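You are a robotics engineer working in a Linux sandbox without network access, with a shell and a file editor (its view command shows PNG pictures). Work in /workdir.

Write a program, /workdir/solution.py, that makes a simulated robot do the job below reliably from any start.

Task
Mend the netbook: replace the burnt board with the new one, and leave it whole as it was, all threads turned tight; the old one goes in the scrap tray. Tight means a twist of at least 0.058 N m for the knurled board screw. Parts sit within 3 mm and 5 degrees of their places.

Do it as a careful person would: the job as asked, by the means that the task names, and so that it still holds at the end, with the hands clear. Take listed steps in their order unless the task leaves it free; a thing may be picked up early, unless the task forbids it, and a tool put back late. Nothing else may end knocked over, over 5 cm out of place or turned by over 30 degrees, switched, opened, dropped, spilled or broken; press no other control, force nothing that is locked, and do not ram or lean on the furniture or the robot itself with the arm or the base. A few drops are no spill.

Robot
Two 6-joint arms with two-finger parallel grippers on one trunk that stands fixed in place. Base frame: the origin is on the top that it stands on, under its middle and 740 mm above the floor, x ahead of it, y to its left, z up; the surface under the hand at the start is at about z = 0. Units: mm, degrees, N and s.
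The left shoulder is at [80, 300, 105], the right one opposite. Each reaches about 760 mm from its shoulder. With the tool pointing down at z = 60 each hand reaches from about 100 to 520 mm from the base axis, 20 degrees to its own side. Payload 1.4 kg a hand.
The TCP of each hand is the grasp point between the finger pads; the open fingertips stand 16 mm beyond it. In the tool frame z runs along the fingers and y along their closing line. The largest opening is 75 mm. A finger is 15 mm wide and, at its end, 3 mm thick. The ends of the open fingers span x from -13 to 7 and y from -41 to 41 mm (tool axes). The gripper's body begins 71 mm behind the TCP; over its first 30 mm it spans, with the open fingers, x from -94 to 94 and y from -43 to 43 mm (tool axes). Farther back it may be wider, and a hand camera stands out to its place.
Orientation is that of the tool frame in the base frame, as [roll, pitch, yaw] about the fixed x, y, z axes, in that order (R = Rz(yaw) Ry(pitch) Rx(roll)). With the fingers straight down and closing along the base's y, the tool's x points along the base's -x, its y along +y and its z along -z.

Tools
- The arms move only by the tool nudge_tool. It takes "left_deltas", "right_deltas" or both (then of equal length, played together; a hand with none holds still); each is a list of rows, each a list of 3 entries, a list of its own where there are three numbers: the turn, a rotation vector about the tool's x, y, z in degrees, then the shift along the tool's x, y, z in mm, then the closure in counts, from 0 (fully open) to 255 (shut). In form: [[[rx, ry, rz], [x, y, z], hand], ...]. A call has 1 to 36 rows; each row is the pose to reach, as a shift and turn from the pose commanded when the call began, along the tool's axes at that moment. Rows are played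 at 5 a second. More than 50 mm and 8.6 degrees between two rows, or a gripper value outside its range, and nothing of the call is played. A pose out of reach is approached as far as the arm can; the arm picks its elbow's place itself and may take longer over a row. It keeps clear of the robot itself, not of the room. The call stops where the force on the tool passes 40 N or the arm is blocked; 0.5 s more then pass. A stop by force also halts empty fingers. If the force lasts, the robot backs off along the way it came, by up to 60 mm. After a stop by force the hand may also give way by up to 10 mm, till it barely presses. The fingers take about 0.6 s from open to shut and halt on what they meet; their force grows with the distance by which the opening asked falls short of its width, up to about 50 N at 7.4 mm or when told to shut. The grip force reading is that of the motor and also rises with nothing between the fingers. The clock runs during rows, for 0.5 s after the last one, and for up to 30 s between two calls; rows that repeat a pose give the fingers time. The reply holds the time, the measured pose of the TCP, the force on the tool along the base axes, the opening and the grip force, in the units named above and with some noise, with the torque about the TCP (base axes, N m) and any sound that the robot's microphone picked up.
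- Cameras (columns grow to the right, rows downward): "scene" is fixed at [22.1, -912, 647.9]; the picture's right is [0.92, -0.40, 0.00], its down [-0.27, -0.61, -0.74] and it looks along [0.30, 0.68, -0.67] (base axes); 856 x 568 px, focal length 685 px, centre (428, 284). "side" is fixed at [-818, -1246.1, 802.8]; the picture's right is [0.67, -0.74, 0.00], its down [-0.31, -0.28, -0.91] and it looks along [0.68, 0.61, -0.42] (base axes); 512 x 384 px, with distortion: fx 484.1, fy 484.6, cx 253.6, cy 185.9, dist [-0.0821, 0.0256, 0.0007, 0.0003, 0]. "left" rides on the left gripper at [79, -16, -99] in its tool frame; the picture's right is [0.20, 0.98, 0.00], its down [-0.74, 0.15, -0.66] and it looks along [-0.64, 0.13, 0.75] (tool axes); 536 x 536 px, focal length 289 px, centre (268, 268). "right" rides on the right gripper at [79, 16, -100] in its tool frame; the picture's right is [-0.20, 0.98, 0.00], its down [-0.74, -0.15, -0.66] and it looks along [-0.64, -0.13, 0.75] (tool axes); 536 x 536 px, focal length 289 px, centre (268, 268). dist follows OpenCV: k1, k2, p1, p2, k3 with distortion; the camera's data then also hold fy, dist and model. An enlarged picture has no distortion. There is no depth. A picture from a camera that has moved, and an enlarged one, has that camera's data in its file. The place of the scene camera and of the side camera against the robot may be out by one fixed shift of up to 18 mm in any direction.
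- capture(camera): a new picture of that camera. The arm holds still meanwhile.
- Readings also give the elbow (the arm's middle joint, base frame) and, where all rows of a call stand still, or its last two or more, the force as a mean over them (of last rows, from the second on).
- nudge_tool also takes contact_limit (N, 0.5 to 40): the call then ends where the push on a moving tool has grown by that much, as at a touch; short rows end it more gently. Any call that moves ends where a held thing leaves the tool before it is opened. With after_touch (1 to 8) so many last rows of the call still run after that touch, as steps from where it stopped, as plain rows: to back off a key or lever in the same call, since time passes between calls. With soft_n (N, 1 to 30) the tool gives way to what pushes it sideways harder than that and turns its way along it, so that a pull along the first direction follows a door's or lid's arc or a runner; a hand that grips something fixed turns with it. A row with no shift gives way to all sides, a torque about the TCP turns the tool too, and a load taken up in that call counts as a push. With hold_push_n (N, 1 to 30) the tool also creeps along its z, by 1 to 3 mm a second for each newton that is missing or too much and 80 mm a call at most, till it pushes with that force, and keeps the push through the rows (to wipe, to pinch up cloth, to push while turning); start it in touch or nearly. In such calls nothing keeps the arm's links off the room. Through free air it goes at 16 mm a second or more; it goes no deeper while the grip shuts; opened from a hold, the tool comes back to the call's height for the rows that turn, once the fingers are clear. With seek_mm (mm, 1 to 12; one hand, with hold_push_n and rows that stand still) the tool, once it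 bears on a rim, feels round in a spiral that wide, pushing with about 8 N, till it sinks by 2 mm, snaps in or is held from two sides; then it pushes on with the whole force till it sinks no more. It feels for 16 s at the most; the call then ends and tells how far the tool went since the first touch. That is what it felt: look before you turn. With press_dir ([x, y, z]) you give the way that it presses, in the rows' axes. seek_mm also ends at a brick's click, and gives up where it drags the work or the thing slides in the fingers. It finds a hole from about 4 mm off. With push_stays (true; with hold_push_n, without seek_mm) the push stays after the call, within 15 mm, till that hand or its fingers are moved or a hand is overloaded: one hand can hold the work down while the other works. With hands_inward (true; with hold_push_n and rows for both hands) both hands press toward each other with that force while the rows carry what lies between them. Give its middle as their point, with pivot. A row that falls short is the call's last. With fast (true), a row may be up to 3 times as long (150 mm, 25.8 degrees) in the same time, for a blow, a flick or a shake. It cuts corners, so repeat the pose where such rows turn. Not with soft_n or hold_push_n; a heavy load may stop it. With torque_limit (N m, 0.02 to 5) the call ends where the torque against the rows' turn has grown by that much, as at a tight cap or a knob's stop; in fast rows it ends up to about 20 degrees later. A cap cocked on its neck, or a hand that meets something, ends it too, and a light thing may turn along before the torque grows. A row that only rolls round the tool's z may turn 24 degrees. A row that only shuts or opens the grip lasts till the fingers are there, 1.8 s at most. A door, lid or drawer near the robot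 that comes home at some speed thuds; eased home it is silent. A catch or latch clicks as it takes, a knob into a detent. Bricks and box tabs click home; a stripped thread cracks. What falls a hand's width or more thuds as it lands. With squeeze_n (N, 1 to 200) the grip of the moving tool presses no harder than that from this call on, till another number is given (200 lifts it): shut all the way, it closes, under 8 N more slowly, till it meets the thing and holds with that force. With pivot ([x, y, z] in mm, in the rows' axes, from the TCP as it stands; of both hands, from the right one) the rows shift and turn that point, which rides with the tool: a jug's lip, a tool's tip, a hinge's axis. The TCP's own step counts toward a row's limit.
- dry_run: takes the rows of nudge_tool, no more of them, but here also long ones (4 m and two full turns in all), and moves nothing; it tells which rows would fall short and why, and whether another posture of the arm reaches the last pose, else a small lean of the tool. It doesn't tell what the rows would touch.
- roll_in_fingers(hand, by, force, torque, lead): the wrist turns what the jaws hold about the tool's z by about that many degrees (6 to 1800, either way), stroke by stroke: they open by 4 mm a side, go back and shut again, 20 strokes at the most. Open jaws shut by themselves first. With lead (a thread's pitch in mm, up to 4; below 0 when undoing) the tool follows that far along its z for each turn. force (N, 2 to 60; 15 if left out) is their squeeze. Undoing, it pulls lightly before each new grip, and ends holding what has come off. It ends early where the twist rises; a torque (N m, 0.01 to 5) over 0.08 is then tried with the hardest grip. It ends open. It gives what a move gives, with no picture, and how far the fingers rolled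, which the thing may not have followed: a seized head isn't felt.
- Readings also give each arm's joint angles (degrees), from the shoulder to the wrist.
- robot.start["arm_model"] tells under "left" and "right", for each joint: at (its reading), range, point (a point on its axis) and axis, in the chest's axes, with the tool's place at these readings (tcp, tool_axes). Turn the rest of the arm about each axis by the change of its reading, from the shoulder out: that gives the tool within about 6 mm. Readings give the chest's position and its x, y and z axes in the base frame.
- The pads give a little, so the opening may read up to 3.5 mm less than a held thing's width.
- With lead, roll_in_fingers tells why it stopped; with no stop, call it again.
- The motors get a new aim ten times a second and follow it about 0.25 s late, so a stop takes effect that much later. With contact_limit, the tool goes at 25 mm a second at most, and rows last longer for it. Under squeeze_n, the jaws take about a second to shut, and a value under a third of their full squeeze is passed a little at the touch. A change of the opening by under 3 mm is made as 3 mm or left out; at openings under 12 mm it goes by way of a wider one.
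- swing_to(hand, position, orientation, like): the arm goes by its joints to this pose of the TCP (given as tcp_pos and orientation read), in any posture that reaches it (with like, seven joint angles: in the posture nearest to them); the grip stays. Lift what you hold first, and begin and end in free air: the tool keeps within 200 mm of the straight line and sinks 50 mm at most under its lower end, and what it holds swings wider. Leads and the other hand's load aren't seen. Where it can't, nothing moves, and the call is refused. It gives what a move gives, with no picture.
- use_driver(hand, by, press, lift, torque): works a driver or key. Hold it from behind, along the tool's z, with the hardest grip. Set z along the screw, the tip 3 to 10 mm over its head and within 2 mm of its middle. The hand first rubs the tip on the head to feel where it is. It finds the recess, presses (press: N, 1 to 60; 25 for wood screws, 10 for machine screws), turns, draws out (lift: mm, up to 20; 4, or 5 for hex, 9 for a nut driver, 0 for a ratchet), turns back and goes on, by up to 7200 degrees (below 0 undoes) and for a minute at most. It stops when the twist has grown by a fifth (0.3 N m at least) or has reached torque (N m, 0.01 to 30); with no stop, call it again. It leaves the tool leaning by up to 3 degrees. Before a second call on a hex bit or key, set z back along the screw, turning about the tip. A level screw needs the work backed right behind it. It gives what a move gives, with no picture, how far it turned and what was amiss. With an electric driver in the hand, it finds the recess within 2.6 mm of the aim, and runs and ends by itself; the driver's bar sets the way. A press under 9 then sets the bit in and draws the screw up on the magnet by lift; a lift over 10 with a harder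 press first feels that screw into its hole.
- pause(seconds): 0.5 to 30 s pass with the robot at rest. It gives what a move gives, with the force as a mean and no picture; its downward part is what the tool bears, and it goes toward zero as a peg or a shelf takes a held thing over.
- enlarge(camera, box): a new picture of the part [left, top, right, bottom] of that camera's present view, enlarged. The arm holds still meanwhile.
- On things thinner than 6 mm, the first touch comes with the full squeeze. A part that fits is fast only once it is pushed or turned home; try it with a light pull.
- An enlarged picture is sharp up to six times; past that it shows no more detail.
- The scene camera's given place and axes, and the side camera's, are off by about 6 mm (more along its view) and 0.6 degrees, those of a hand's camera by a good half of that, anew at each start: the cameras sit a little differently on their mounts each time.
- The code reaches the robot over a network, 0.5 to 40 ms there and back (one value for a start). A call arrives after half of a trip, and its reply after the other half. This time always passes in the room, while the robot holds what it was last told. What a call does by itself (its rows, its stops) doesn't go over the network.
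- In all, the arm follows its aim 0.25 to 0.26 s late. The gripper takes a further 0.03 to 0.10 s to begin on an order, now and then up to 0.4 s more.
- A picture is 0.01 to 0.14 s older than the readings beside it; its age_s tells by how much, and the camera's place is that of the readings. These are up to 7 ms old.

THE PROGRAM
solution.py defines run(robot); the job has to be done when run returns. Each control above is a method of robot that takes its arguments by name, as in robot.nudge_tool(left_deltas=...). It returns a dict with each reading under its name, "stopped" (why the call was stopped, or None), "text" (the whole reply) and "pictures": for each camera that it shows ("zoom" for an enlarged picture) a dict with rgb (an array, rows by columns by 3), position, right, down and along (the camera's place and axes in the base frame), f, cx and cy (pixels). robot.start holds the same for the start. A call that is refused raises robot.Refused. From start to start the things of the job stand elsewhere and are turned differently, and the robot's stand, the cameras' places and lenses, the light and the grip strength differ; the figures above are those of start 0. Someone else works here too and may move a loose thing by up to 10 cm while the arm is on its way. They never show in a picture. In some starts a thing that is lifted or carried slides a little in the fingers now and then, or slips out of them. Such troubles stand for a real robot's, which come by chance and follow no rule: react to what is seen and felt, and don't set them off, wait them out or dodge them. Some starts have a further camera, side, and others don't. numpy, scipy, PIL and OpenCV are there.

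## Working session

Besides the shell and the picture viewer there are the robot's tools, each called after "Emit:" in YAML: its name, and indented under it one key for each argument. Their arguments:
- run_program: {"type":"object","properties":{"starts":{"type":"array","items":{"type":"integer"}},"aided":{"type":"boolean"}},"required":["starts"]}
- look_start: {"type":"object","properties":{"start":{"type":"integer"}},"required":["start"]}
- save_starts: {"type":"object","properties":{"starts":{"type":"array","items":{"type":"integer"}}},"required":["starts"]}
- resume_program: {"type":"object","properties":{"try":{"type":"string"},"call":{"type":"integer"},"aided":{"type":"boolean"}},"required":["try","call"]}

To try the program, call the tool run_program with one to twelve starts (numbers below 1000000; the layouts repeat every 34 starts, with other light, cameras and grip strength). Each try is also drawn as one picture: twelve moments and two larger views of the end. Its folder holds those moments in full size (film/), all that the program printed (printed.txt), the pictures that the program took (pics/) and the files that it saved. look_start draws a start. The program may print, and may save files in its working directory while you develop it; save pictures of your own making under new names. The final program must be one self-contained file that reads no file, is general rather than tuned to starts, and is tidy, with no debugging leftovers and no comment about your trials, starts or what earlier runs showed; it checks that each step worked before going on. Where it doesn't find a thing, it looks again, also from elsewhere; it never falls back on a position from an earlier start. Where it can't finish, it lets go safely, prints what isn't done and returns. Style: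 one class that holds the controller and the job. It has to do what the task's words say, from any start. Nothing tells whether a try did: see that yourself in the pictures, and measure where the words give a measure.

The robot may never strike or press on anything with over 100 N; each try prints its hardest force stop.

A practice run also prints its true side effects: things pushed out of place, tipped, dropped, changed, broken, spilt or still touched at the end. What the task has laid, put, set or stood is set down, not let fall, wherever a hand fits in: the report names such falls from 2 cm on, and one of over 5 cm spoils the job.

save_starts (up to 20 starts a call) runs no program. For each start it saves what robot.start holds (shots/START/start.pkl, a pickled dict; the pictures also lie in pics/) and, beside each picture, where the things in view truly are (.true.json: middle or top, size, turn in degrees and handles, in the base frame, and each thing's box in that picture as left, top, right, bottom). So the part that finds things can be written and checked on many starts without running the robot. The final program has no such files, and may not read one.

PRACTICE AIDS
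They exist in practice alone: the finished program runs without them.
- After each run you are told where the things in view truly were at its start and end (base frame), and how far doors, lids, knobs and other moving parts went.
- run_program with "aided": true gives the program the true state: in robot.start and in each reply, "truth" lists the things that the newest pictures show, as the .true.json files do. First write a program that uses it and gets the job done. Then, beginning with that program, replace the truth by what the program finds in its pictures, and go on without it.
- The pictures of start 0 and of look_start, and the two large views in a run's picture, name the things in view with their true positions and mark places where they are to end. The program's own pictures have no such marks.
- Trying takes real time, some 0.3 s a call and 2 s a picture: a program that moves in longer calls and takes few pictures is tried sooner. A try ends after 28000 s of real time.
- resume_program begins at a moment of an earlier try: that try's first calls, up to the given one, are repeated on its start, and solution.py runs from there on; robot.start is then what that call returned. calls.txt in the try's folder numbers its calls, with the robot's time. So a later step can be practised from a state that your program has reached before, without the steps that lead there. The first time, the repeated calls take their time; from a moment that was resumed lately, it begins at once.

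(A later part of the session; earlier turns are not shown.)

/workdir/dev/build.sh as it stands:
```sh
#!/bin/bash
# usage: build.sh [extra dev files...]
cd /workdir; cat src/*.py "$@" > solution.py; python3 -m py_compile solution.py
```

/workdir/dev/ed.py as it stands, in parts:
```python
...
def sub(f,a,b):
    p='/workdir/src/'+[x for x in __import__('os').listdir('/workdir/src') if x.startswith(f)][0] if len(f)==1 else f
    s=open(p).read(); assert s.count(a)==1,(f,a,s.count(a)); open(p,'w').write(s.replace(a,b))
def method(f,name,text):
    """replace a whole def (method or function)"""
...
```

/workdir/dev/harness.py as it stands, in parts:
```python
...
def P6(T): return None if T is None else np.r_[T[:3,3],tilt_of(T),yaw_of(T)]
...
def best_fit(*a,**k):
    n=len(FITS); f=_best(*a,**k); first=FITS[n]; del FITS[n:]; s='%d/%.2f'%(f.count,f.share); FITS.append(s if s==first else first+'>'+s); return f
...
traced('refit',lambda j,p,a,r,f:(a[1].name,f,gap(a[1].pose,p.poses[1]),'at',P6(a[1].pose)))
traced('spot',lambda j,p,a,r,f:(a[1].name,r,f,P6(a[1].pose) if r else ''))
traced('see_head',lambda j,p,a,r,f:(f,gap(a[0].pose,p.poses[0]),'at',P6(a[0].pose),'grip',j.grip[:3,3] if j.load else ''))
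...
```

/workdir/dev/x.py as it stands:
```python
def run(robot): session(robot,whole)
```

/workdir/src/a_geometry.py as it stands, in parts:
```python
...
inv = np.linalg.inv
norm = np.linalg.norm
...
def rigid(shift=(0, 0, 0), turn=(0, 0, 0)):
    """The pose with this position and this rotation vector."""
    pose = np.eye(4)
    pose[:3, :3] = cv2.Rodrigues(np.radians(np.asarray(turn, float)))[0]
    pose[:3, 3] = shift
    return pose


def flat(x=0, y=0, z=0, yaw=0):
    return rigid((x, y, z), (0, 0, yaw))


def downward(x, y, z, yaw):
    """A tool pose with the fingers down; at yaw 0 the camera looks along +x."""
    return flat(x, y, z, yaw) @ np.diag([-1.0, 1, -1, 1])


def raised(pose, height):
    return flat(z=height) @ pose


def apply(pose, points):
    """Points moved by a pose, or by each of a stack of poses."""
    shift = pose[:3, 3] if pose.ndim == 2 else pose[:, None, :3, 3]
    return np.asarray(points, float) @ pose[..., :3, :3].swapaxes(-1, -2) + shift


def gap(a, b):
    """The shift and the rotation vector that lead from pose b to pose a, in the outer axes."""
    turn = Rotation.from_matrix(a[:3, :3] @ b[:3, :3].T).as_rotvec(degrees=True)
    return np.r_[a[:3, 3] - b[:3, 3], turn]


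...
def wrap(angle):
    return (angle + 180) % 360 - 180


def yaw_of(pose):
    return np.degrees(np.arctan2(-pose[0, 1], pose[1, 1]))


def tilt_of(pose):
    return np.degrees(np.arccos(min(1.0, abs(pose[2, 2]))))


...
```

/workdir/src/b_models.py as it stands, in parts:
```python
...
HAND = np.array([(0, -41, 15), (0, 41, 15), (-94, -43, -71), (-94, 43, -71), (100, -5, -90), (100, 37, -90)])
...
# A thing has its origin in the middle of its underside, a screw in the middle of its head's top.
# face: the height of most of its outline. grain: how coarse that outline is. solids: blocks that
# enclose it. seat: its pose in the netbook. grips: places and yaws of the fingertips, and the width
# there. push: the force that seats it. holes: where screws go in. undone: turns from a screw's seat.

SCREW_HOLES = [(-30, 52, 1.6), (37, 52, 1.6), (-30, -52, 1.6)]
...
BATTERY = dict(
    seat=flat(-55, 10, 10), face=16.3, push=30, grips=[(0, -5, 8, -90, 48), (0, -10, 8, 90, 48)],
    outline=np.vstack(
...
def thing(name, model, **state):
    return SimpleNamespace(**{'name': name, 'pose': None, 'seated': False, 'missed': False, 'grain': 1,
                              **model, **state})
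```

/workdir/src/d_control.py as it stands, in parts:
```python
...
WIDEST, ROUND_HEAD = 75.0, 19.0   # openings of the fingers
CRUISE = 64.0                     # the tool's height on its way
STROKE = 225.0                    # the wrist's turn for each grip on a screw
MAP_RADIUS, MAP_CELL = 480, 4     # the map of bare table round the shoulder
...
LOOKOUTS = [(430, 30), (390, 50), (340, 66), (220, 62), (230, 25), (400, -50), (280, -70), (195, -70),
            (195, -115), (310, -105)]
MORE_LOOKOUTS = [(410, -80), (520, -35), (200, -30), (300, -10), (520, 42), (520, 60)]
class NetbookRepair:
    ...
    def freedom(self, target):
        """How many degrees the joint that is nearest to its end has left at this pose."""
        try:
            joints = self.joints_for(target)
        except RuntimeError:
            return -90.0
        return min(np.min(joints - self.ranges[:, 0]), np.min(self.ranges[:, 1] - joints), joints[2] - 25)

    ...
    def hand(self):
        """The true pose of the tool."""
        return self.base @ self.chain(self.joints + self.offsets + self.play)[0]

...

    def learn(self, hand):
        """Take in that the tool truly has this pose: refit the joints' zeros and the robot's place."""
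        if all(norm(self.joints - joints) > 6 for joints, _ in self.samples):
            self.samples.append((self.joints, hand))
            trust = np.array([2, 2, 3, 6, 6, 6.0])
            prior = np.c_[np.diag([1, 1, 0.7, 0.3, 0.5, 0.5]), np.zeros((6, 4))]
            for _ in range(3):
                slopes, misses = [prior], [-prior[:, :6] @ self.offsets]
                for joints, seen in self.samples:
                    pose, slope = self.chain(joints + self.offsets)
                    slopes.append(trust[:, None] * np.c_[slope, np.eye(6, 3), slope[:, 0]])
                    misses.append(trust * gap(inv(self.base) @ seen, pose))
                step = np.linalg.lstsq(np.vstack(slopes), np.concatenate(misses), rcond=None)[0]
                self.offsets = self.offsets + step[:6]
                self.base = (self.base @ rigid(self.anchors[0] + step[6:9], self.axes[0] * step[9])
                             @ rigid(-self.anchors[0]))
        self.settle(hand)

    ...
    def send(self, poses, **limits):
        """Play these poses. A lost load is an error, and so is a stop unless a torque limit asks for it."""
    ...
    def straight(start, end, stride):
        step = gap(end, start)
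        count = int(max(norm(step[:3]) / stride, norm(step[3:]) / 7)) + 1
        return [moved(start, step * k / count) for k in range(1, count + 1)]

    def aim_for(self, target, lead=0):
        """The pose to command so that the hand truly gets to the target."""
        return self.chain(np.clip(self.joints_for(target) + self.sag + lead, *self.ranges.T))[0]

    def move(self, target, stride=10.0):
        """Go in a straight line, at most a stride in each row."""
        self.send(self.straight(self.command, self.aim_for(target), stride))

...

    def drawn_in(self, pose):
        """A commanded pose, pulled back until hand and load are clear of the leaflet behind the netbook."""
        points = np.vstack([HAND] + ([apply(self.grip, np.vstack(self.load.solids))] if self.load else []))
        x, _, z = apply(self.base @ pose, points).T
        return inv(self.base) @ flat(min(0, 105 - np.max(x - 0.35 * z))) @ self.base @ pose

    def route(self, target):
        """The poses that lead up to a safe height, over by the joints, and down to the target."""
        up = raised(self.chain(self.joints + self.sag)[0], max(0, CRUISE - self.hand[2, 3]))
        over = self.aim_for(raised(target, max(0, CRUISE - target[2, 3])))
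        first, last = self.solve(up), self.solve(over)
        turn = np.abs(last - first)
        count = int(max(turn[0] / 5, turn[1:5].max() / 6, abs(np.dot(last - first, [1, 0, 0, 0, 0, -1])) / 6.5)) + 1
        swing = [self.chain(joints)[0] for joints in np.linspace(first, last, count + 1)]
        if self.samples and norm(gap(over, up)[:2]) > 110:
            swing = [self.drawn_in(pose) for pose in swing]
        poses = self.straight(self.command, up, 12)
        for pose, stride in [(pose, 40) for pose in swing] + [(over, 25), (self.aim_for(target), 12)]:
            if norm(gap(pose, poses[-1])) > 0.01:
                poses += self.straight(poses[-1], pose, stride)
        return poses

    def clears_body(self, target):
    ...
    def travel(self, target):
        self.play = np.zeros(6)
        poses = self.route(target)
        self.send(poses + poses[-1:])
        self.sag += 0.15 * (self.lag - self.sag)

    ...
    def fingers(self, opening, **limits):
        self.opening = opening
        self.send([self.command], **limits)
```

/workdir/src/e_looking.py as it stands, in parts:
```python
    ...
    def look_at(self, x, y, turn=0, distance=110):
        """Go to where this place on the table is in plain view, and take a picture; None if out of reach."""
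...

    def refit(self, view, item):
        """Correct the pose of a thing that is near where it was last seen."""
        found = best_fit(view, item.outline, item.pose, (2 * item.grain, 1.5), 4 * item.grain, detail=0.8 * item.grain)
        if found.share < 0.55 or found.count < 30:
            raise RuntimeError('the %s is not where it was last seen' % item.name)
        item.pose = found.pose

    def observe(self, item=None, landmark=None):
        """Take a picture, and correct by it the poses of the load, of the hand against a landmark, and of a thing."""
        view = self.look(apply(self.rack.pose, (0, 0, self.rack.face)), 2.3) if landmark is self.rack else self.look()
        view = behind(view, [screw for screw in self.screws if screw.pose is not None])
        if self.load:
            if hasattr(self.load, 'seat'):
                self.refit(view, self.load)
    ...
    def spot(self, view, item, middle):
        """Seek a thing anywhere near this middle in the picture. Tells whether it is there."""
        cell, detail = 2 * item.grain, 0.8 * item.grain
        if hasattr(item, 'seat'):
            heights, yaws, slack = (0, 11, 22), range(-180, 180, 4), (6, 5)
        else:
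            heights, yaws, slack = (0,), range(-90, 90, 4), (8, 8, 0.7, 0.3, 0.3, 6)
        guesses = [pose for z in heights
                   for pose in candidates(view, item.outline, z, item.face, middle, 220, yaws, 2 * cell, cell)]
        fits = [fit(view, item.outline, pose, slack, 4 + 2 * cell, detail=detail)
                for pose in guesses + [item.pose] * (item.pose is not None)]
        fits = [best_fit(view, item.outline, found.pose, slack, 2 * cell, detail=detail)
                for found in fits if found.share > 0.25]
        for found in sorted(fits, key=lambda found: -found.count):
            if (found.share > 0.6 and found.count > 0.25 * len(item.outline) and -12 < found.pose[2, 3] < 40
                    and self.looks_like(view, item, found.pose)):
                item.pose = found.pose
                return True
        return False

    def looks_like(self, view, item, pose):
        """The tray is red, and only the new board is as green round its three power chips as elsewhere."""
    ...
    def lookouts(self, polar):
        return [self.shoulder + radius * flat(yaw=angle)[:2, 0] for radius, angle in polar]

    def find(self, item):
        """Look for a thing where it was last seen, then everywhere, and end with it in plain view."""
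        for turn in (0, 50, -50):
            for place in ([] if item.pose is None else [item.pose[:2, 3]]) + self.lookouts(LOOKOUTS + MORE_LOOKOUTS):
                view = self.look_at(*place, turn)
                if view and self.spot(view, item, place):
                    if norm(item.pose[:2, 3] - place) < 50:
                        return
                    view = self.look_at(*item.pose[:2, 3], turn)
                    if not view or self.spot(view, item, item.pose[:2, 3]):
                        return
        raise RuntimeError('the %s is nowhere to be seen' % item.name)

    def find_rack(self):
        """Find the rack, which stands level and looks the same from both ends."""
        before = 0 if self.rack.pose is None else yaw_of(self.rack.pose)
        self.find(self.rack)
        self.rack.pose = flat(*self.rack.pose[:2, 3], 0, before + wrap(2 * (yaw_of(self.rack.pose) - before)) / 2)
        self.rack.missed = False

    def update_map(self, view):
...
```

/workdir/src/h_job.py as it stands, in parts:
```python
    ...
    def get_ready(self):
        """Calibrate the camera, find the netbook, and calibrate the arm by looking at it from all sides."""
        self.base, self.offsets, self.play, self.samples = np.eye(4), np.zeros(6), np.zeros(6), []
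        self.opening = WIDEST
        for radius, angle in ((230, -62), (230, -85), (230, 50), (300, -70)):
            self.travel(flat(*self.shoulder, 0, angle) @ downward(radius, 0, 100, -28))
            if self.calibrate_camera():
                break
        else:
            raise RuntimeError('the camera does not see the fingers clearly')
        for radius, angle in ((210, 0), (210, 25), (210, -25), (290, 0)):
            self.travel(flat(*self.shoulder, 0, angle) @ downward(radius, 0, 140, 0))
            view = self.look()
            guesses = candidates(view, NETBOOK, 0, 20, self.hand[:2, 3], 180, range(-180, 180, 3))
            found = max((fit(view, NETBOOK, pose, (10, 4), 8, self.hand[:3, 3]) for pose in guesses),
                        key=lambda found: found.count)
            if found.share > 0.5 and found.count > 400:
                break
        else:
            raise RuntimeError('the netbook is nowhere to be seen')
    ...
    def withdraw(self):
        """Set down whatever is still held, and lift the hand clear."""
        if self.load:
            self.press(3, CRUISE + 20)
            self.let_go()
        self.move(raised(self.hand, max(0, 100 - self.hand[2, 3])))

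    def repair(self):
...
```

```bash
cd /workdir; cp -r src dev/src_031; cat dev/ed.py; cat > /tmp/e.py <<'E'
exec(open('/workdir/dev/ed.py').read())
sub('b',"seat=flat(-55, 10, 10), face=16.3, push=30, grips","seat=flat(-55, 10, 10), face=16.3, push=30, match=0.85, grips")
sub('b',"""'missed': False, 'grain': 1,
""","""'missed': False, 'grain': 1, 'match': 0.6,
""")
sub('b',"""# face: the height of most of its outline. grain: how coarse that outline is. solids: blocks that
# enclose it. seat: its pose in the netbook. grips: places and yaws of the fingertips, and the width
# there. push: the force that seats it. holes: where screws go in. undone: turns from a screw's seat.
""","""# face: the height of most of its outline. grain: how coarse that outline is. match: the share of it
# that tells the thing from others. solids: blocks that enclose it. seat: its pose in the netbook.
# grips: places and yaws of the fingertips, and the width there. push: the force that seats it.
# holes: where screws go in. undone: turns from a screw's seat.
""")
sub('d',"""CRUISE = 64.0                     # the tool's height on its way
""","""CRUISE, CLEARANCE = 64.0, 48.0    # the heights of the tool and of all it carries, on their way
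""")
sub('d',"""    def learn(self, hand):""","""    def polar(self, pose):
        \"\"\"A tool pose by its distance, bearing and height from the shoulder, its yaw from that bearing, and its lean.\"\"\"
        bearing = self.bearing(pose[:3, 3])
        lean = gap(inv(downward(0, 0, 0, yaw_of(pose))) @ pose, np.eye(4))[3:]
        return np.r_[norm(pose[:2, 3] - self.shoulder), bearing, pose[2, 3], wrap(yaw_of(pose) - bearing), lean]

    def from_polar(self, radius, bearing, z, turn=0, *lean):
        return flat(*self.shoulder, 0, bearing) @ downward(radius, 0, z, turn) @ rigid(turn=lean or (0, 0, 0))

    def learn(self, hand):""")
method('d','drawn_in','''    def cleared(self, pose):
        """A pose on the way, raised over what lies on the table and pulled back from the leaflet behind the netbook."""
        points = np.vstack([HAND] + ([apply(self.grip, np.vstack(self.load.solids))] if self.load else []))
        x, _, z = apply(pose, points).T
        lift = max(0, CLEARANCE + (0.5 * tilt_of(self.grip) if self.load else 0) - z.min())
        return flat(min(0, 105 - np.max(x - 0.35 * (z + lift))), 0, lift) @ pose

    def drawn_in(self, pose):
        """A pose on the way, brought nearer if the arm is too short for it."""
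        radius, *rest = self.polar(pose)
        while radius > 350 and self.freedom(self.from_polar(radius, *rest)) < 0:
            radius -= 5
        return self.from_polar(radius, *rest)
''')
method('d','route','''    def route(self, target):
        """The poses to command so as to go up to a safe height, round the shoulder, and down to the target."""
        up, over = (raised(pose, max(0, CRUISE - pose[2, 3])) for pose in (self.hand, target))
        first, last = self.polar(up), self.polar(over)
        radius, bearing, _, turn = (last - first)[:4]
        count = int(np.abs([radius / 25, bearing / 5, turn / 12, (bearing + turn) / 6.5]).max()) + 1
        swing = [self.from_polar(*place) for place in np.linspace(first, last, count + 1)]
        if self.samples and norm(gap(over, up)[:2]) > 110:
            swing = [self.cleared(pose) for pose in swing]
        poses = [self.command]
        for pose, stride in [(up, 12), *((pose, 40) for pose in swing), (over, 25), (target, 12)]:
            aim = self.aim_for(pose if pose is target else self.drawn_in(pose))
            if norm(gap(aim, poses[-1])) > 0.01:
                poses += self.straight(poses[-1], aim, stride)
        return poses[1:] + poses[-1:]
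''')
sub('d',"""        poses = self.route(target)
        self.send(poses + poses[-1:])
""","""        self.send(self.route(target))
""")
sub('h',"self.travel(flat(*self.shoulder, 0, angle) @ downward(radius, 0, 100, -28))","self.travel(self.from_polar(radius, angle, 100, -28))")
sub('h',"self.travel(flat(*self.shoulder, 0, angle) @ downward(radius, 0, 140, 0))","self.travel(self.from_polar(radius, angle, 140))")
sub('h',"        self.move(raised(self.hand, max(0, 100 - self.hand[2, 3])))\n","        self.travel(self.from_polar(240, self.bearing(self.hand[:3, 3]), 130))\n")
method('e','refit','''    def refit(self, view, item):
        """Correct the pose of a thing that is near where it was last seen, or that has slid in the fingers."""
        guesses = [item.pose]
        if item is self.load:
            guesses += [self.hand @ rigid((0, 0, 18), (0, tilt, 0)) @ rigid((0, 0, -12)) @ self.grip
                        for tilt in (0, -10, 10, -20, 20)]
        for guess in guesses:
            found = best_fit(view, item.outline, guess, (2 * item.grain, 1.5), 4 * item.grain, detail=0.8 * item.grain)
            if found.share > 0.55 and found.count >= 30:
                item.pose = found.pose
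                return
        raise RuntimeError('the %s is not where it was last seen' % item.name)
''')
sub('e','"""Seek a thing anywhere near this middle in the picture. Tells whether it is there."""','"""The pose of a thing that is anywhere near this middle in the picture, or None."""')
sub('e',"""            if (found.share > 0.6 and found.count > 0.25 * len(item.outline) and -12 < found.pose[2, 3] < 40
                    and self.looks_like(view, item, found.pose)):
                item.pose = found.pose
                return True
        return False
""","""            if (found.share > item.match and found.count > 0.25 * len(item.outline) and -12 < found.pose[2, 3] < 40
                    and self.looks_like(view, item, found.pose)):
                return found.pose
        return None
""")
method('e','find','''    def find(self, item):
        """Look for a thing where it was last seen, then farther and farther off, until it is in plain view."""
        places = self.lookouts(LOOKOUTS + MORE_LOOKOUTS)
        if item.pose is not None:
            last = item.pose[:2, 3]
            places += [last + shift for shift in ((0, 0), (-80, 0), (80, 0), (0, -80), (0, 80))]
            places.sort(key=lambda place: norm(place - last))
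        for turn in (0, 50, -50):
            for place in places:
                for near in (50, 30, 30):
                    view = self.look_at(*place, turn)
                    pose = view and self.spot(view, item, place)
                    if pose is None:
                        break
                    if norm(pose[:2, 3] - place) < near:
                        item.pose = pose
                        return
                    place = pose[:2, 3]
        raise RuntimeError('the %s is nowhere to be seen' % item.name)
''')
sub('h',"                        self.spot(view, item, place)\n","                        item.pose = self.spot(view, item, place)\n")
s=open('/workdir/dev/harness.py').read()
s=s.replace("(a[1].name,r,f,P6(a[1].pose) if r else '')","(a[1].name,r is not None,f,P6(r) if r is not None else '')")
open('/workdir/dev/harness.py','w').write(s)
E
python3 /tmp/e.py; dev/build.sh dev/harness.py dev/x.py; awk 'length>120' src/*.py
```

```text
import re
def sub(f,a,b):
    p='/workdir/src/'+[x for x in __import__('os').listdir('/workdir/src') if x.startswith(f)][0] if len(f)==1 else f
    s=open(p).read(); assert s.count(a)==1,(f,a,s.count(a)); open(p,'w').write(s.replace(a,b))
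def method(f,name,text):
    """replace a whole def (method or function)"""
    p='/workdir/src/'+[x for x in __import__('os').listdir('/workdir/src') if x.startswith(f)][0]
    L=open(p).read().split('\n'); i=[k for k,l in enumerate(L) if re.match(r'(    )?def %s\('%name,l)]; assert len(i)==1,name
    i=i[0]; ind=len(L[i])-len(L[i].lstrip()); k=i+1
    while k<len(L) and (not L[k].strip() or len(L[k])-len(L[k].lstrip())>ind): k+=1
    while not L[k-1].strip(): k-=1
    L[i:k]=text.strip('\n').split('\n') if text else []; open(p,'w').write('\n'.join(L))
        """A tool pose by its distance, bearing and height from the shoulder, its yaw from that bearing, and its lean."""
```

```bash
cd /workdir; python3 - <<'E'
exec(open('/workdir/dev/ed.py').read())
sub('d','"""A tool pose by its distance, bearing and height from the shoulder, its yaw from that bearing, and its lean."""','"""A tool pose as distance and bearing from the shoulder, height, yaw from that bearing, and lean."""')
E
dev/build.sh dev/harness.py dev/x.py; grep -h Trouble runs/02[5-9]*/printed.txt runs/03*/printed.txt | sort | uniq -c | sort -rn
```

```text
      6 Trouble in withdrawing: a pose is out of reach.
      6 Trouble in tightening the first screw: a pose is out of reach.
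      6 Trouble in tightening screw 2: the screw 2 is not where it should be.
      6 Trouble in taking the cooler off: there is no free place for the cooler.
      6 Trouble in taking the cooler off: the cooler is out of reach.
      5 Trouble in storing the third screw: the third screw does not stand in its hole.
      5 Trouble in fitting the battery: the battery is not where it was last seen.
      5 Trouble in clearing the screw rack: the new board is not where it was last seen.
      4 Trouble in taking the battery out: the battery slipped out of the fingers.
      2 Trouble in taking the cooler off: the cooler slipped out of the fingers.
      2 Trouble in fitting the new board: the new board slipped out of the fingers.
      2 Trouble in fitting the battery: the battery slipped out of the fingers.
      2 Trouble in clearing the screw rack: the new board slipped out of the fingers.
      1 Trouble in storing the third screw: the third screw slipped out of the fingers.
      1 Trouble in setting the second screw: the hand does not come to rest at its aim.
      1 Trouble in scrapping the burnt board: the burnt board slipped out of the fingers.
      1 Trouble in fitting the cooler: the cooler slipped out of the fingers.
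      1 Trouble in fitting the cooler: the cooler is not where it was last seen.
      1 Trouble in fitting the battery: stopped in row 1 (right hand): the force on the tool passed its limit at 42 N (the readings are from after the stop); the commanded pose is now the measured one.
      1 Trouble in fitting the battery: a pose is out of reach.
```

Emit:
run_program:
  starts: [246,290,305,306,307,308,309,310,311,312,313,314]

```text
start 246: the program ran to its end; ended at 1159 s after 984 calls; force stops 0; side effects: none; picture: runs/032_start246/film.png
truly, at the start (base frame, mm): new board middle [204.0, -110.0, 18.0], turned 131.0 degrees; knurled board screw middle [303.0, -267.0, 19.0], turned -90.0 degrees; knurled board screw middle [236.0, -267.0, 19.0], turned -90.0 degrees; knurled board screw middle [236.0, -372.0, 19.0], turned -90.0 degrees; netbook cooler middle [282.0, -403.0, 20.0], turned -90.0 degrees; netbook battery middle [189.0, -357.0, 18.0], turned -90.0 degrees; burnt board middle [266.0, -319.0, 21.0], turned -90.0 degrees; scrap top [237.0, -627.0, 4.0], turned -96.0 degrees; wiring chart middle [503.0, 275.0, 133.0], turned -90.0 degrees; scrap tray middle [237.0, -627.0, 13.0], turned -96.0 degrees; red power plug middle [192.0, 123.0, 6.0], turned 180.0 degrees; yellow network plug middle [227.0, 67.0, 7.0], turned 180.0 degrees; netbook leaflet middle [494.0, -429.0, 133.0], turned -88.0 degrees; black power plug middle [122.0, 118.0, 6.0], turned 180.0 degrees; green data plug middle [157.0, 63.0, 5.0], turned 180.0 degrees; blue data plug middle [87.0, 73.0, 5.0], turned 180.0 degrees
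truly, at the end (base frame, mm): new board middle [266.0, -319.0, 21.0], turned -90.0 degrees; knurled board screw middle [303.0, -267.0, 19.0], turned -173.0 degrees; knurled board screw middle [236.0, -268.0, 19.0], turned -169.0 degrees; knurled board screw middle [236.0, -372.0, 19.0], turned -166.0 degrees; netbook cooler middle [282.0, -403.0, 20.0], turned -90.0 degrees; netbook battery middle [188.0, -357.0, 18.0], turned -90.0 degrees; burnt board middle [237.0, -627.0, 10.0], turned -96.0 degrees; scrap top [237.0, -627.0, 4.0], turned -96.0 degrees; wiring chart middle [503.0, 275.0, 133.0], turned -90.0 degrees; netbook leaflet middle [494.0, -429.0, 133.0], turned -88.0 degrees; scrap tray middle [237.0, -627.0, 13.0], turned -96.0 degrees; red power plug middle [192.0, 123.0, 6.0], turned 180.0 degrees; foam pad middle [306.0, -101.0, 5.0], turned -85.0 degrees; yellow network plug middle [227.0, 67.0, 7.0], turned 180.0 degrees; black power plug middle [122.0, 118.0, 6.0], turned 180.0 degrees; green data plug middle [157.0, 63.0, 5.0], turned 180.0 degrees
mended; twists [0.111, 0.123, 0.128]
real time 1197 cpu 90

start 290: the program ran to its end; ended at 1160 s after 980 calls; force stops 0; side effects: none; picture: runs/032_start290/film.png
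truly, at the start (base frame, mm): new board middle [310.0, 38.0, 18.0], turned 35.0 degrees; knurled board screw middle [403.0, -167.0, 19.0], turned -90.0 degrees; knurled board screw middle [336.0, -167.0, 19.0], turned -90.0 degrees; knurled board screw middle [336.0, -272.0, 19.0], turned -90.0 degrees; netbook cooler middle [382.0, -303.0, 20.0], turned -90.0 degrees; netbook battery middle [289.0, -257.0, 18.0], turned -90.0 degrees; burnt board middle [366.0, -219.0, 21.0], turned -90.0 degrees; scrap top [375.0, -516.0, 4.0], turned -95.0 degrees; yellow network plug middle [327.0, 167.0, 7.0], turned 180.0 degrees; netbook leaflet middle [587.0, -305.0, 133.0], turned -89.0 degrees; wiring chart middle [603.0, 375.0, 133.0], turned -90.0 degrees; green data plug middle [257.0, 163.0, 5.0], turned 180.0 degrees; scrap tray middle [375.0, -516.0, 13.0], turned -95.0 degrees; foam pad middle [390.0, -8.0, 5.0], turned -91.0 degrees
truly, at the end (base frame, mm): new board middle [366.0, -219.0, 21.0], turned -90.0 degrees; knurled board screw middle [403.0, -168.0, 19.0], turned -173.0 degrees; knurled board screw middle [336.0, -167.0, 19.0], turned -172.0 degrees; knurled board screw middle [336.0, -272.0, 19.0], turned -169.0 degrees; netbook cooler middle [382.0, -303.0, 20.0], turned -90.0 degrees; netbook battery middle [288.0, -257.0, 18.0], turned -90.0 degrees; burnt board middle [377.0, -517.0, 10.0], turned -95.0 degrees; scrap top [375.0, -516.0, 4.0], turned -95.0 degrees; yellow network plug middle [327.0, 167.0, 7.0], turned 180.0 degrees; wiring chart middle [603.0, 375.0, 133.0], turned -90.0 degrees; green data plug middle [257.0, 163.0, 5.0], turned 180.0 degrees; netbook leaflet middle [587.0, -305.0, 133.0], turned -89.0 degrees; scrap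 tray middle [375.0, -516.0, 13.0], turned -95.0 degrees; foam pad middle [390.0, -8.0, 5.0], turned -91.0 degrees
mended; twists [0.108, 0.096, 0.096]
real time 1202 cpu 81

start 305: the program ran to its end; ended at 1243 s after 1137 calls; force stops 0; side effects: none; picture: runs/032_start305/film.png
truly, at the start (base frame, mm): new board middle [466.0, 37.0, 13.0], turned 84.0 degrees; knurled board screw middle [403.0, -167.0, 19.0], turned -90.0 degrees; knurled board screw middle [336.0, -167.0, 19.0], turned -90.0 degrees; knurled board screw middle [336.0, -272.0, 19.0], turned -90.0 degrees; netbook cooler middle [382.0, -303.0, 20.0], turned -90.0 degrees; netbook battery middle [289.0, -257.0, 18.0], turned -90.0 degrees; burnt board middle [366.0, -219.0, 21.0], turned -90.0 degrees; scrap top [353.0, -546.0, 4.0], turned -86.0 degrees; red power plug middle [292.0, 223.0, 6.0], turned 180.0 degrees; netbook leaflet middle [581.0, -272.0, 133.0], turned -90.0 degrees; yellow network plug middle [327.0, 167.0, 7.0], turned 180.0 degrees; wiring chart middle [603.0, 375.0, 133.0], turned -90.0 degrees; black power plug middle [222.0, 218.0, 6.0], turned 180.0 degrees; green data plug middle [257.0, 163.0, 5.0], turned 180.0 degrees; blue data plug middle [187.0, 173.0, 5.0], turned 180.0 degrees; scrap tray middle [353.0, -546.0, 13.0], turned -86.0 degrees
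truly, at the end (base frame, mm): new board middle [367.0, -219.0, 21.0], turned -90.0 degrees; knurled board screw middle [403.0, -167.0, 19.0], turned 178.0 degrees; knurled board screw middle [336.0, -167.0, 19.0], turned 173.0 degrees; knurled board screw middle [336.0, -272.0, 19.0], turned -173.0 degrees; netbook cooler middle [382.0, -303.0, 20.0], turned -90.0 degrees; netbook battery middle [288.0, -258.0, 18.0], turned -90.0 degrees; burnt board middle [355.0, -546.0, 10.0], turned -86.0 degrees; scrap top [353.0, -546.0, 4.0], turned -86.0 degrees; red power plug middle [292.0, 223.0, 6.0], turned 180.0 degrees; yellow network plug middle [327.0, 167.0, 7.0], turned 180.0 degrees; wiring chart middle [603.0, 375.0, 133.0], turned -90.0 degrees; black power plug middle [222.0, 218.0, 6.0], turned 180.0 degrees; green data plug middle [257.0, 163.0, 5.0], turned 180.0 degrees; blue data plug middle [187.0, 173.0, 5.0], turned 180.0 degrees; netbook leaflet middle [581.0, -272.0, 133.0], turned -90.0 degrees; foam pad middle [390.0, -25.0, 5.0], turned -85.0 degrees
Trouble in storing the first screw: the hand does not come to rest at its aim.
Trouble in fitting the new board: the new board slipped out of the fingers.
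mended; twists [0.107, 0.124, 0.099]
real time 1345 cpu 123

start 306: the program ran to its end; ended at 1098 s after 1016 calls; force stops 0; side effects: none; picture: runs/032_start306/film.png
truly, at the start (base frame, mm): new board middle [408.0, 28.0, 16.0], turned -103.0 degrees; knurled board screw middle [403.0, -167.0, 19.0], turned -90.0 degrees; knurled board screw middle [336.0, -167.0, 19.0], turned -90.0 degrees; knurled board screw middle [336.0, -272.0, 19.0], turned -90.0 degrees; netbook cooler middle [382.0, -303.0, 20.0], turned -90.0 degrees; netbook battery middle [289.0, -257.0, 18.0], turned -90.0 degrees; burnt board middle [366.0, -219.0, 21.0], turned -90.0 degrees; scrap top [354.0, -526.0, 4.0], turned -112.0 degrees; red power plug middle [292.0, 223.0, 6.0], turned 180.0 degrees; netbook leaflet middle [595.0, -293.0, 133.0], turned -94.0 degrees; wiring chart middle [603.0, 375.0, 133.0], turned -90.0 degrees; black power plug middle [222.0, 218.0, 6.0], turned 180.0 degrees; green data plug middle [257.0, 163.0, 5.0], turned 180.0 degrees; scrap tray middle [354.0, -526.0, 13.0], turned -112.0 degrees; blue data plug middle [187.0, 173.0, 5.0], turned 180.0 degrees; foam pad middle [395.0, -2.0, 5.0], turned -79.0 degrees
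truly, at the end (base frame, mm): new board middle [365.0, -220.0, 21.0], turned -90.0 degrees; knurled board screw middle [403.0, -167.0, 19.0], turned -176.0 degrees; knurled board screw middle [336.0, -168.0, 19.0], turned -167.0 degrees; knurled board screw middle [336.0, -271.0, 19.0], turned -174.0 degrees; netbook cooler middle [382.0, -303.0, 20.0], turned -90.0 degrees; netbook battery middle [288.0, -258.0, 18.0], turned -90.0 degrees; burnt board middle [355.0, -528.0, 10.0], turned 68.0 degrees; scrap top [354.0, -526.0, 4.0], turned -112.0 degrees; red power plug middle [292.0, 223.0, 6.0], turned 180.0 degrees; wiring chart middle [603.0, 375.0, 133.0], turned -90.0 degrees; black power plug middle [222.0, 218.0, 6.0], turned 180.0 degrees; green data plug middle [257.0, 163.0, 5.0], turned 180.0 degrees; blue data plug middle [187.0, 173.0, 5.0], turned 180.0 degrees; netbook leaflet middle [595.0, -293.0, 133.0], turned -94.0 degrees; scrap tray middle [354.0, -526.0, 13.0], turned -112.0 degrees; foam pad middle [395.0, -2.0, 5.0], turned -79.0 degrees
mended; twists [0.102, 0.13, 0.096]
real time 1119 cpu 81

start 307: the program ran to its end; ended at 1144 s after 970 calls; force stops 0; side effects: none; picture: runs/032_start307/film.png
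truly, at the start (base frame, mm): new board middle [288.0, 55.0, 17.0], turned 157.0 degrees; knurled board screw middle [353.0, -167.0, 19.0], turned -90.0 degrees; knurled board screw middle [286.0, -167.0, 19.0], turned -90.0 degrees; knurled board screw middle [286.0, -272.0, 19.0], turned -90.0 degrees; netbook cooler middle [332.0, -303.0, 20.0], turned -90.0 degrees; netbook battery middle [239.0, -257.0, 18.0], turned -90.0 degrees; burnt board middle [316.0, -219.0, 21.0], turned -90.0 degrees; scrap top [238.0, -520.0, 4.0], turned -76.0 degrees; netbook leaflet middle [532.0, -240.0, 133.0], turned -89.0 degrees; wiring chart middle [553.0, 375.0, 133.0], turned -90.0 degrees; red power plug middle [242.0, 223.0, 6.0], turned 180.0 degrees; yellow network plug middle [277.0, 167.0, 7.0], turned 180.0 degrees; green data plug middle [207.0, 163.0, 5.0], turned 180.0 degrees; black power plug middle [172.0, 218.0, 6.0], turned 180.0 degrees; scrap tray middle [238.0, -520.0, 13.0], turned -76.0 degrees; foam pad middle [338.0, -21.0, 5.0], turned -116.0 degrees
truly, at the end (base frame, mm): new board middle [316.0, -219.0, 21.0], turned -90.0 degrees; knurled board screw middle [353.0, -168.0, 19.0], turned -173.0 degrees; knurled board screw middle [286.0, -168.0, 19.0], turned -179.0 degrees; knurled board screw middle [286.0, -271.0, 19.0], turned -179.0 degrees; netbook cooler middle [332.0, -303.0, 20.0], turned -90.0 degrees; netbook battery middle [238.0, -258.0, 18.0], turned -90.0 degrees; burnt board middle [237.0, -519.0, 10.0], turned -76.0 degrees; scrap top [238.0, -520.0, 4.0], turned -76.0 degrees; wiring chart middle [553.0, 375.0, 133.0], turned -90.0 degrees; red power plug middle [242.0, 223.0, 6.0], turned 180.0 degrees; netbook leaflet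 middle [532.0, -240.0, 133.0], turned -89.0 degrees; green data plug middle [207.0, 163.0, 5.0], turned 180.0 degrees; black power plug middle [172.0, 218.0, 6.0], turned 180.0 degrees; foam pad middle [338.0, -21.0, 5.0], turned -116.0 degrees; scrap tray middle [238.0, -520.0, 13.0], turned -76.0 degrees; blue data plug middle [137.0, 173.0, 5.0], turned 180.0 degrees
mended; twists [0.099, 0.116, 0.117]
real time 1147 cpu 83

start 308: the program ran to its end; ended at 1121 s after 1019 calls; force stops 0; side effects: none; picture: runs/032_start308/film.png
truly, at the start (base frame, mm): new board middle [446.0, -6.0, 16.0], turned 157.0 degrees; knurled board screw middle [353.0, -217.0, 19.0], turned -90.0 degrees; knurled board screw middle [286.0, -217.0, 19.0], turned -90.0 degrees; knurled board screw middle [286.0, -322.0, 19.0], turned -90.0 degrees; netbook cooler middle [332.0, -353.0, 20.0], turned -90.0 degrees; netbook battery middle [239.0, -307.0, 18.0], turned -90.0 degrees; burnt board middle [316.0, -269.0, 21.0], turned -90.0 degrees; scrap top [351.0, -561.0, 4.0], turned -88.0 degrees; wiring chart middle [553.0, 325.0, 133.0], turned -90.0 degrees; netbook leaflet middle [540.0, -382.0, 133.0], turned -91.0 degrees; foam pad middle [444.0, -59.0, 5.0], turned -94.0 degrees; black power plug middle [172.0, 168.0, 6.0], turned 180.0 degrees; scrap tray middle [351.0, -561.0, 13.0], turned -88.0 degrees; blue data plug middle [137.0, 123.0, 5.0], turned 180.0 degrees
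truly, at the end (base frame, mm): new board middle [316.0, -270.0, 21.0], turned -90.0 degrees; knurled board screw middle [353.0, -217.0, 19.0], turned -168.0 degrees; knurled board screw middle [286.0, -217.0, 19.0], turned -169.0 degrees; knurled board screw middle [286.0, -321.0, 19.0], turned -168.0 degrees; netbook cooler middle [332.0, -353.0, 20.0], turned -90.0 degrees; netbook battery middle [238.0, -308.0, 18.0], turned -90.0 degrees; burnt board middle [351.0, -560.0, 10.0], turned -88.0 degrees; scrap top [351.0, -561.0, 4.0], turned -88.0 degrees; wiring chart middle [553.0, 325.0, 133.0], turned -90.0 degrees; yellow network plug middle [277.0, 117.0, 7.0], turned 180.0 degrees; netbook leaflet middle [540.0, -382.0, 133.0], turned -91.0 degrees; scrap tray middle [351.0, -561.0, 13.0], turned -88.0 degrees; foam pad middle [444.0, -59.0, 5.0], turned -94.0 degrees; blue data plug middle [137.0, 123.0, 5.0], turned 180.0 degrees
mended; twists [0.094, 0.094, 0.118]
real time 1176 cpu 81

start 309: the program ran to its end; ended at 1145 s after 1000 calls; force stops 0; side effects: none; picture: runs/032_start309/film.png
truly, at the start (base frame, mm): new board middle [297.0, -138.0, 18.0], turned -20.0 degrees; knurled board screw middle [403.0, -267.0, 19.0], turned -90.0 degrees; knurled board screw middle [336.0, -267.0, 19.0], turned -90.0 degrees; knurled board screw middle [336.0, -372.0, 19.0], turned -90.0 degrees; netbook cooler middle [382.0, -403.0, 20.0], turned -90.0 degrees; netbook battery middle [289.0, -357.0, 18.0], turned -90.0 degrees; burnt board middle [366.0, -319.0, 21.0], turned -90.0 degrees; scrap top [374.0, -620.0, 4.0], turned -90.0 degrees; wiring chart middle [603.0, 275.0, 133.0], turned -90.0 degrees; netbook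 leaflet middle [593.0, -393.0, 133.0], turned -92.0 degrees; foam pad middle [387.0, -105.0, 5.0], turned -90.0 degrees; red power plug middle [292.0, 123.0, 6.0], turned 180.0 degrees; yellow network plug middle [327.0, 67.0, 7.0], turned 180.0 degrees; black power plug middle [222.0, 118.0, 6.0], turned 180.0 degrees; green data plug middle [257.0, 63.0, 5.0], turned 180.0 degrees; blue data plug middle [187.0, 73.0, 5.0], turned 180.0 degrees
truly, at the end (base frame, mm): new board middle [365.0, -319.0, 21.0], turned -90.0 degrees; knurled board screw middle [403.0, -267.0, 19.0], turned -172.0 degrees; knurled board screw middle [336.0, -268.0, 19.0], turned -170.0 degrees; knurled board screw middle [336.0, -372.0, 19.0], turned -170.0 degrees; netbook cooler middle [382.0, -403.0, 20.0], turned -90.0 degrees; netbook battery middle [288.0, -358.0, 18.0], turned -90.0 degrees; burnt board middle [375.0, -621.0, 10.0], turned -90.0 degrees; scrap top [374.0, -620.0, 4.0], turned -90.0 degrees; wiring chart middle [603.0, 275.0, 133.0], turned -90.0 degrees; red power plug middle [292.0, 123.0, 6.0], turned 180.0 degrees; yellow network plug middle [327.0, 67.0, 7.0], turned 180.0 degrees; foam pad middle [387.0, -105.0, 5.0], turned -90.0 degrees; netbook leaflet middle [593.0, -393.0, 133.0], turned -92.0 degrees; green data plug middle [257.0, 63.0, 5.0], turned 180.0 degrees; scrap tray middle [374.0, -620.0, 13.0], turned -90.0 degrees
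Trouble in fitting the cooler: the cooler slipped out of the fingers.
Trouble in fitting the battery: the battery slipped out of the fingers.
mended; twists [0.119, 0.112, 0.104]
real time 1202 cpu 92

start 310: the program ran to its end; ended at 1094 s after 964 calls; force stops 0; side effects: none; picture: runs/032_start310/film.png
truly, at the start (base frame, mm): new board middle [433.0, 35.0, 16.0], turned -104.0 degrees; knurled board screw middle [403.0, -167.0, 19.0], turned -90.0 degrees; knurled board screw middle [336.0, -167.0, 19.0], turned -90.0 degrees; knurled board screw middle [336.0, -272.0, 19.0], turned -90.0 degrees; netbook cooler middle [382.0, -303.0, 20.0], turned -90.0 degrees; netbook battery middle [289.0, -257.0, 18.0], turned -90.0 degrees; burnt board middle [366.0, -219.0, 21.0], turned -90.0 degrees; scrap top [321.0, -513.0, 4.0], turned -95.0 degrees; yellow network plug middle [327.0, 167.0, 7.0], turned 180.0 degrees; netbook leaflet middle [598.0, -269.0, 133.0], turned -88.0 degrees; wiring chart middle [603.0, 375.0, 133.0], turned -90.0 degrees; scrap tray middle [321.0, -513.0, 13.0], turned -95.0 degrees; foam pad middle [408.0, -25.0, 5.0], turned -78.0 degrees
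truly, at the end (base frame, mm): new board middle [365.0, -220.0, 21.0], turned -90.0 degrees; knurled board screw middle [403.0, -168.0, 19.0], turned -172.0 degrees; knurled board screw middle [336.0, -168.0, 19.0], turned -171.0 degrees; knurled board screw middle [336.0, -271.0, 19.0], turned -172.0 degrees; netbook cooler middle [382.0, -303.0, 20.0], turned -90.0 degrees; netbook battery middle [288.0, -258.0, 18.0], turned -90.0 degrees; burnt board middle [320.0, -512.0, 10.0], turned -95.0 degrees; scrap top [321.0, -513.0, 4.0], turned -95.0 degrees; yellow network plug middle [327.0, 167.0, 7.0], turned 180.0 degrees; wiring chart middle [603.0, 375.0, 133.0], turned -90.0 degrees; netbook leaflet middle [598.0, -269.0, 133.0], turned -88.0 degrees; scrap tray middle [321.0, -513.0, 13.0], turned -95.0 degrees; foam pad middle [408.0, -25.0, 5.0], turned -78.0 degrees
mended; twists [0.093, 0.112, 0.113]
real time 1112 cpu 77

start 311: the program ran to its end; ended at 1112 s after 976 calls; force stops 0; side effects: none; picture: runs/032_start311/film.png
truly, at the start (base frame, mm): new board middle [353.0, -129.0, 18.0], turned -141.0 degrees; knurled board screw middle [403.0, -267.0, 19.0], turned -90.0 degrees; knurled board screw middle [336.0, -267.0, 19.0], turned -90.0 degrees; knurled board screw middle [336.0, -372.0, 19.0], turned -90.0 degrees; netbook cooler middle [382.0, -403.0, 20.0], turned -90.0 degrees; netbook battery middle [289.0, -357.0, 18.0], turned -90.0 degrees; burnt board middle [366.0, -319.0, 21.0], turned -90.0 degrees; scrap top [338.0, -627.0, 4.0], turned -96.0 degrees; wiring chart middle [603.0, 275.0, 133.0], turned -90.0 degrees; netbook leaflet middle [603.0, -320.0, 133.0], turned -90.0 degrees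; red power plug middle [292.0, 123.0, 6.0], turned 180.0 degrees; foam pad middle [376.0, -83.0, 5.0], turned -90.0 degrees; yellow network plug middle [327.0, 67.0, 7.0], turned 180.0 degrees; black power plug middle [222.0, 118.0, 6.0], turned 180.0 degrees; green data plug middle [257.0, 63.0, 5.0], turned 180.0 degrees; blue data plug middle [187.0, 73.0, 5.0], turned 180.0 degrees
truly, at the end (base frame, mm): new board middle [366.0, -320.0, 21.0], turned -90.0 degrees; knurled board screw middle [403.0, -267.0, 19.0], turned 178.0 degrees; knurled board screw middle [336.0, -267.0, 19.0], turned -174.0 degrees; knurled board screw middle [336.0, -372.0, 19.0], turned -173.0 degrees; netbook cooler middle [382.0, -403.0, 20.0], turned -90.0 degrees; netbook battery middle [288.0, -358.0, 18.0], turned -90.0 degrees; burnt board middle [341.0, -630.0, 10.0], turned -96.0 degrees; scrap top [338.0, -627.0, 4.0], turned -96.0 degrees; wiring chart middle [603.0, 275.0, 133.0], turned -90.0 degrees; red power plug middle [292.0, 123.0, 6.0], turned 180.0 degrees; yellow network plug middle [327.0, 67.0, 7.0], turned 180.0 degrees; black power plug middle [222.0, 118.0, 6.0], turned 180.0 degrees; green data plug middle [257.0, 63.0, 5.0], turned 180.0 degrees; scrap tray middle [338.0, -627.0, 13.0], turned -96.0 degrees; netbook leaflet middle [603.0, -320.0, 133.0], turned -90.0 degrees; foam pad middle [376.0, -83.0, 5.0], turned -90.0 degrees
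mended; twists [0.105, 0.121, 0.107]
real time 1137 cpu 80

start 312: the program ran to its end; ended at 1164 s after 1012 calls; force stops 0; side effects: none; picture: runs/032_start312/film.png
truly, at the start (base frame, mm): new board middle [366.0, 60.0, 17.0], turned -134.0 degrees; knurled board screw middle [403.0, -167.0, 19.0], turned -90.0 degrees; knurled board screw middle [336.0, -167.0, 19.0], turned -90.0 degrees; knurled board screw middle [336.0, -272.0, 19.0], turned -90.0 degrees; netbook cooler middle [382.0, -303.0, 20.0], turned -90.0 degrees; netbook battery middle [289.0, -257.0, 18.0], turned -90.0 degrees; burnt board middle [366.0, -219.0, 21.0], turned -90.0 degrees; scrap top [433.0, -538.0, 4.0], turned -96.0 degrees; red power plug middle [292.0, 223.0, 6.0], turned 180.0 degrees; yellow network plug middle [327.0, 167.0, 7.0], turned 180.0 degrees; wiring chart middle [603.0, 375.0, 133.0], turned -90.0 degrees; netbook leaflet middle [586.0, -175.0, 133.0], turned -90.0 degrees; green data plug middle [257.0, 163.0, 5.0], turned 180.0 degrees; scrap tray middle [433.0, -538.0, 13.0], turned -96.0 degrees; foam pad middle [387.0, -5.0, 5.0], turned -90.0 degrees
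truly, at the end (base frame, mm): new board middle [366.0, -220.0, 21.0], turned -90.0 degrees; knurled board screw middle [403.0, -167.0, 19.0], turned 169.0 degrees; knurled board screw middle [336.0, -168.0, 19.0], turned 176.0 degrees; knurled board screw middle [336.0, -272.0, 19.0], turned -174.0 degrees; netbook cooler middle [382.0, -303.0, 20.0], turned -90.0 degrees; netbook battery middle [288.0, -258.0, 18.0], turned -90.0 degrees; burnt board middle [434.0, -537.0, 10.0], turned 84.0 degrees; scrap top [433.0, -538.0, 4.0], turned -96.0 degrees; red power plug middle [292.0, 223.0, 6.0], turned 180.0 degrees; yellow network plug middle [327.0, 167.0, 7.0], turned 180.0 degrees; wiring chart middle [603.0, 375.0, 133.0], turned -90.0 degrees; green data plug middle [257.0, 163.0, 5.0], turned 180.0 degrees; foam pad middle [387.0, -5.0, 5.0], turned -90.0 degrees; netbook leaflet middle [586.0, -175.0, 133.0], turned -90.0 degrees; scrap tray middle [433.0, -538.0, 13.0], turned -96.0 degrees
mended; twists [0.094, 0.102, 0.096]
real time 1206 cpu 89

start 313: the program ran to its end; ended at 1370 s after 721 calls; force stops 0; side effects: none; picture: runs/032_start313/film.png
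truly, at the start (base frame, mm): new board middle [490.0, 20.0, 12.0], turned 75.0 degrees; knurled board screw middle [403.0, -167.0, 19.0], turned -90.0 degrees; knurled board screw middle [336.0, -167.0, 19.0], turned -90.0 degrees; knurled board screw middle [336.0, -272.0, 19.0], turned -90.0 degrees; netbook cooler middle [382.0, -303.0, 20.0], turned -90.0 degrees; netbook battery middle [289.0, -257.0, 18.0], turned -90.0 degrees; burnt board middle [366.0, -219.0, 21.0], turned -90.0 degrees; scrap top [295.0, -523.0, 4.0], turned -89.0 degrees; red power plug middle [292.0, 223.0, 6.0], turned 180.0 degrees; netbook leaflet middle [590.0, -281.0, 133.0], turned -90.0 degrees; wiring chart middle [603.0, 375.0, 133.0], turned -90.0 degrees; black power plug middle [222.0, 218.0, 6.0], turned 180.0 degrees; green data plug middle [257.0, 163.0, 5.0], turned 180.0 degrees; blue data plug middle [187.0, 173.0, 5.0], turned 180.0 degrees; scrap tray middle [295.0, -523.0, 13.0], turned -89.0 degrees; foam pad middle [386.0, -9.0, 5.0], turned -89.0 degrees
truly, at the end (base frame, mm): new board middle [575.0, 43.0, 6.0], turned 70.0 degrees; knurled board screw middle [403.0, -167.0, 19.0], turned -90.0 degrees; knurled board screw middle [336.0, -167.0, 19.0], turned -90.0 degrees; knurled board screw middle [336.0, -272.0, 19.0], turned -90.0 degrees; netbook cooler middle [382.0, -303.0, 20.0], turned -90.0 degrees; netbook battery middle [289.0, -257.0, 18.0], turned -90.0 degrees; burnt board middle [366.0, -219.0, 21.0], turned -90.0 degrees; scrap top [295.0, -523.0, 4.0], turned -89.0 degrees; red power plug middle [292.0, 223.0, 6.0], turned 180.0 degrees; wiring chart middle [603.0, 375.0, 133.0], turned -90.0 degrees; scrap tray middle [295.0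, -523.0, 13.0], turned -89.0 degrees; black power plug middle [222.0, 218.0, 6.0], turned 180.0 degrees; green data plug middle [257.0, 163.0, 5.0], turned 180.0 degrees; blue data plug middle [187.0, 173.0, 5.0], turned 180.0 degrees; foam pad middle [386.0, -9.0, 5.0], turned -89.0 degrees
Trouble in clearing the screw rack: the new board is not where it was last seen.
Trouble in clearing the screw rack: the new board is nowhere to be seen.
Trouble in clearing the screw rack: the new board is nowhere to be seen.
Trouble in clearing the screw rack: the new board is nowhere to be seen.
Trouble in clearing the screw rack: the new board is nowhere to be seen.
Trouble in clearing the screw rack: the new board is nowhere to be seen.
GAVE UP at clearing the screw rack
real time 1457 cpu 525

start 314: the program ran to its end; ended at 1138 s after 987 calls; force stops 0; side effects: none; picture: runs/032_start314/film.png
truly, at the start (base frame, mm): new board middle [204.0, -110.0, 18.0], turned 131.0 degrees; knurled board screw middle [303.0, -267.0, 19.0], turned -90.0 degrees; knurled board screw middle [236.0, -267.0, 19.0], turned -90.0 degrees; knurled board screw middle [236.0, -372.0, 19.0], turned -90.0 degrees; netbook cooler middle [282.0, -403.0, 20.0], turned -90.0 degrees; netbook battery middle [189.0, -357.0, 18.0], turned -90.0 degrees; burnt board middle [266.0, -319.0, 21.0], turned -90.0 degrees; scrap top [237.0, -627.0, 4.0], turned -96.0 degrees; wiring chart middle [503.0, 275.0, 133.0], turned -90.0 degrees; scrap tray middle [237.0, -627.0, 13.0], turned -96.0 degrees; red power plug middle [192.0, 123.0, 6.0], turned 180.0 degrees; yellow network plug middle [227.0, 67.0, 7.0], turned 180.0 degrees; netbook leaflet middle [494.0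, -429.0, 133.0], turned -88.0 degrees; black power plug middle [122.0, 118.0, 6.0], turned 180.0 degrees; green data plug middle [157.0, 63.0, 5.0], turned 180.0 degrees; blue data plug middle [87.0, 73.0, 5.0], turned 180.0 degrees
truly, at the end (base frame, mm): new board middle [266.0, -319.0, 21.0], turned -90.0 degrees; knurled board screw middle [303.0, -268.0, 19.0], turned -174.0 degrees; knurled board screw middle [236.0, -267.0, 19.0], turned -180.0 degrees; knurled board screw middle [236.0, -372.0, 19.0], turned -167.0 degrees; netbook cooler middle [282.0, -403.0, 20.0], turned -90.0 degrees; netbook battery middle [188.0, -357.0, 18.0], turned -90.0 degrees; burnt board middle [237.0, -627.0, 10.0], turned -96.0 degrees; scrap top [237.0, -627.0, 4.0], turned -96.0 degrees; wiring chart middle [503.0, 275.0, 133.0], turned -90.0 degrees; netbook leaflet middle [494.0, -429.0, 133.0], turned -88.0 degrees; scrap tray middle [237.0, -627.0, 13.0], turned -96.0 degrees; red power plug middle [192.0, 123.0, 6.0], turned 180.0 degrees; foam pad middle [306.0, -101.0, 5.0], turned -85.0 degrees; yellow network plug middle [227.0, 67.0, 7.0], turned 180.0 degrees; black power plug middle [122.0, 118.0, 6.0], turned 180.0 degrees; green data plug middle [157.0, 63.0, 5.0], turned 180.0 degrees
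Trouble in fitting the battery: the battery slipped out of the fingers.
mended; twists [0.096, 0.109, 0.097]
real time 1208 cpu 91
```

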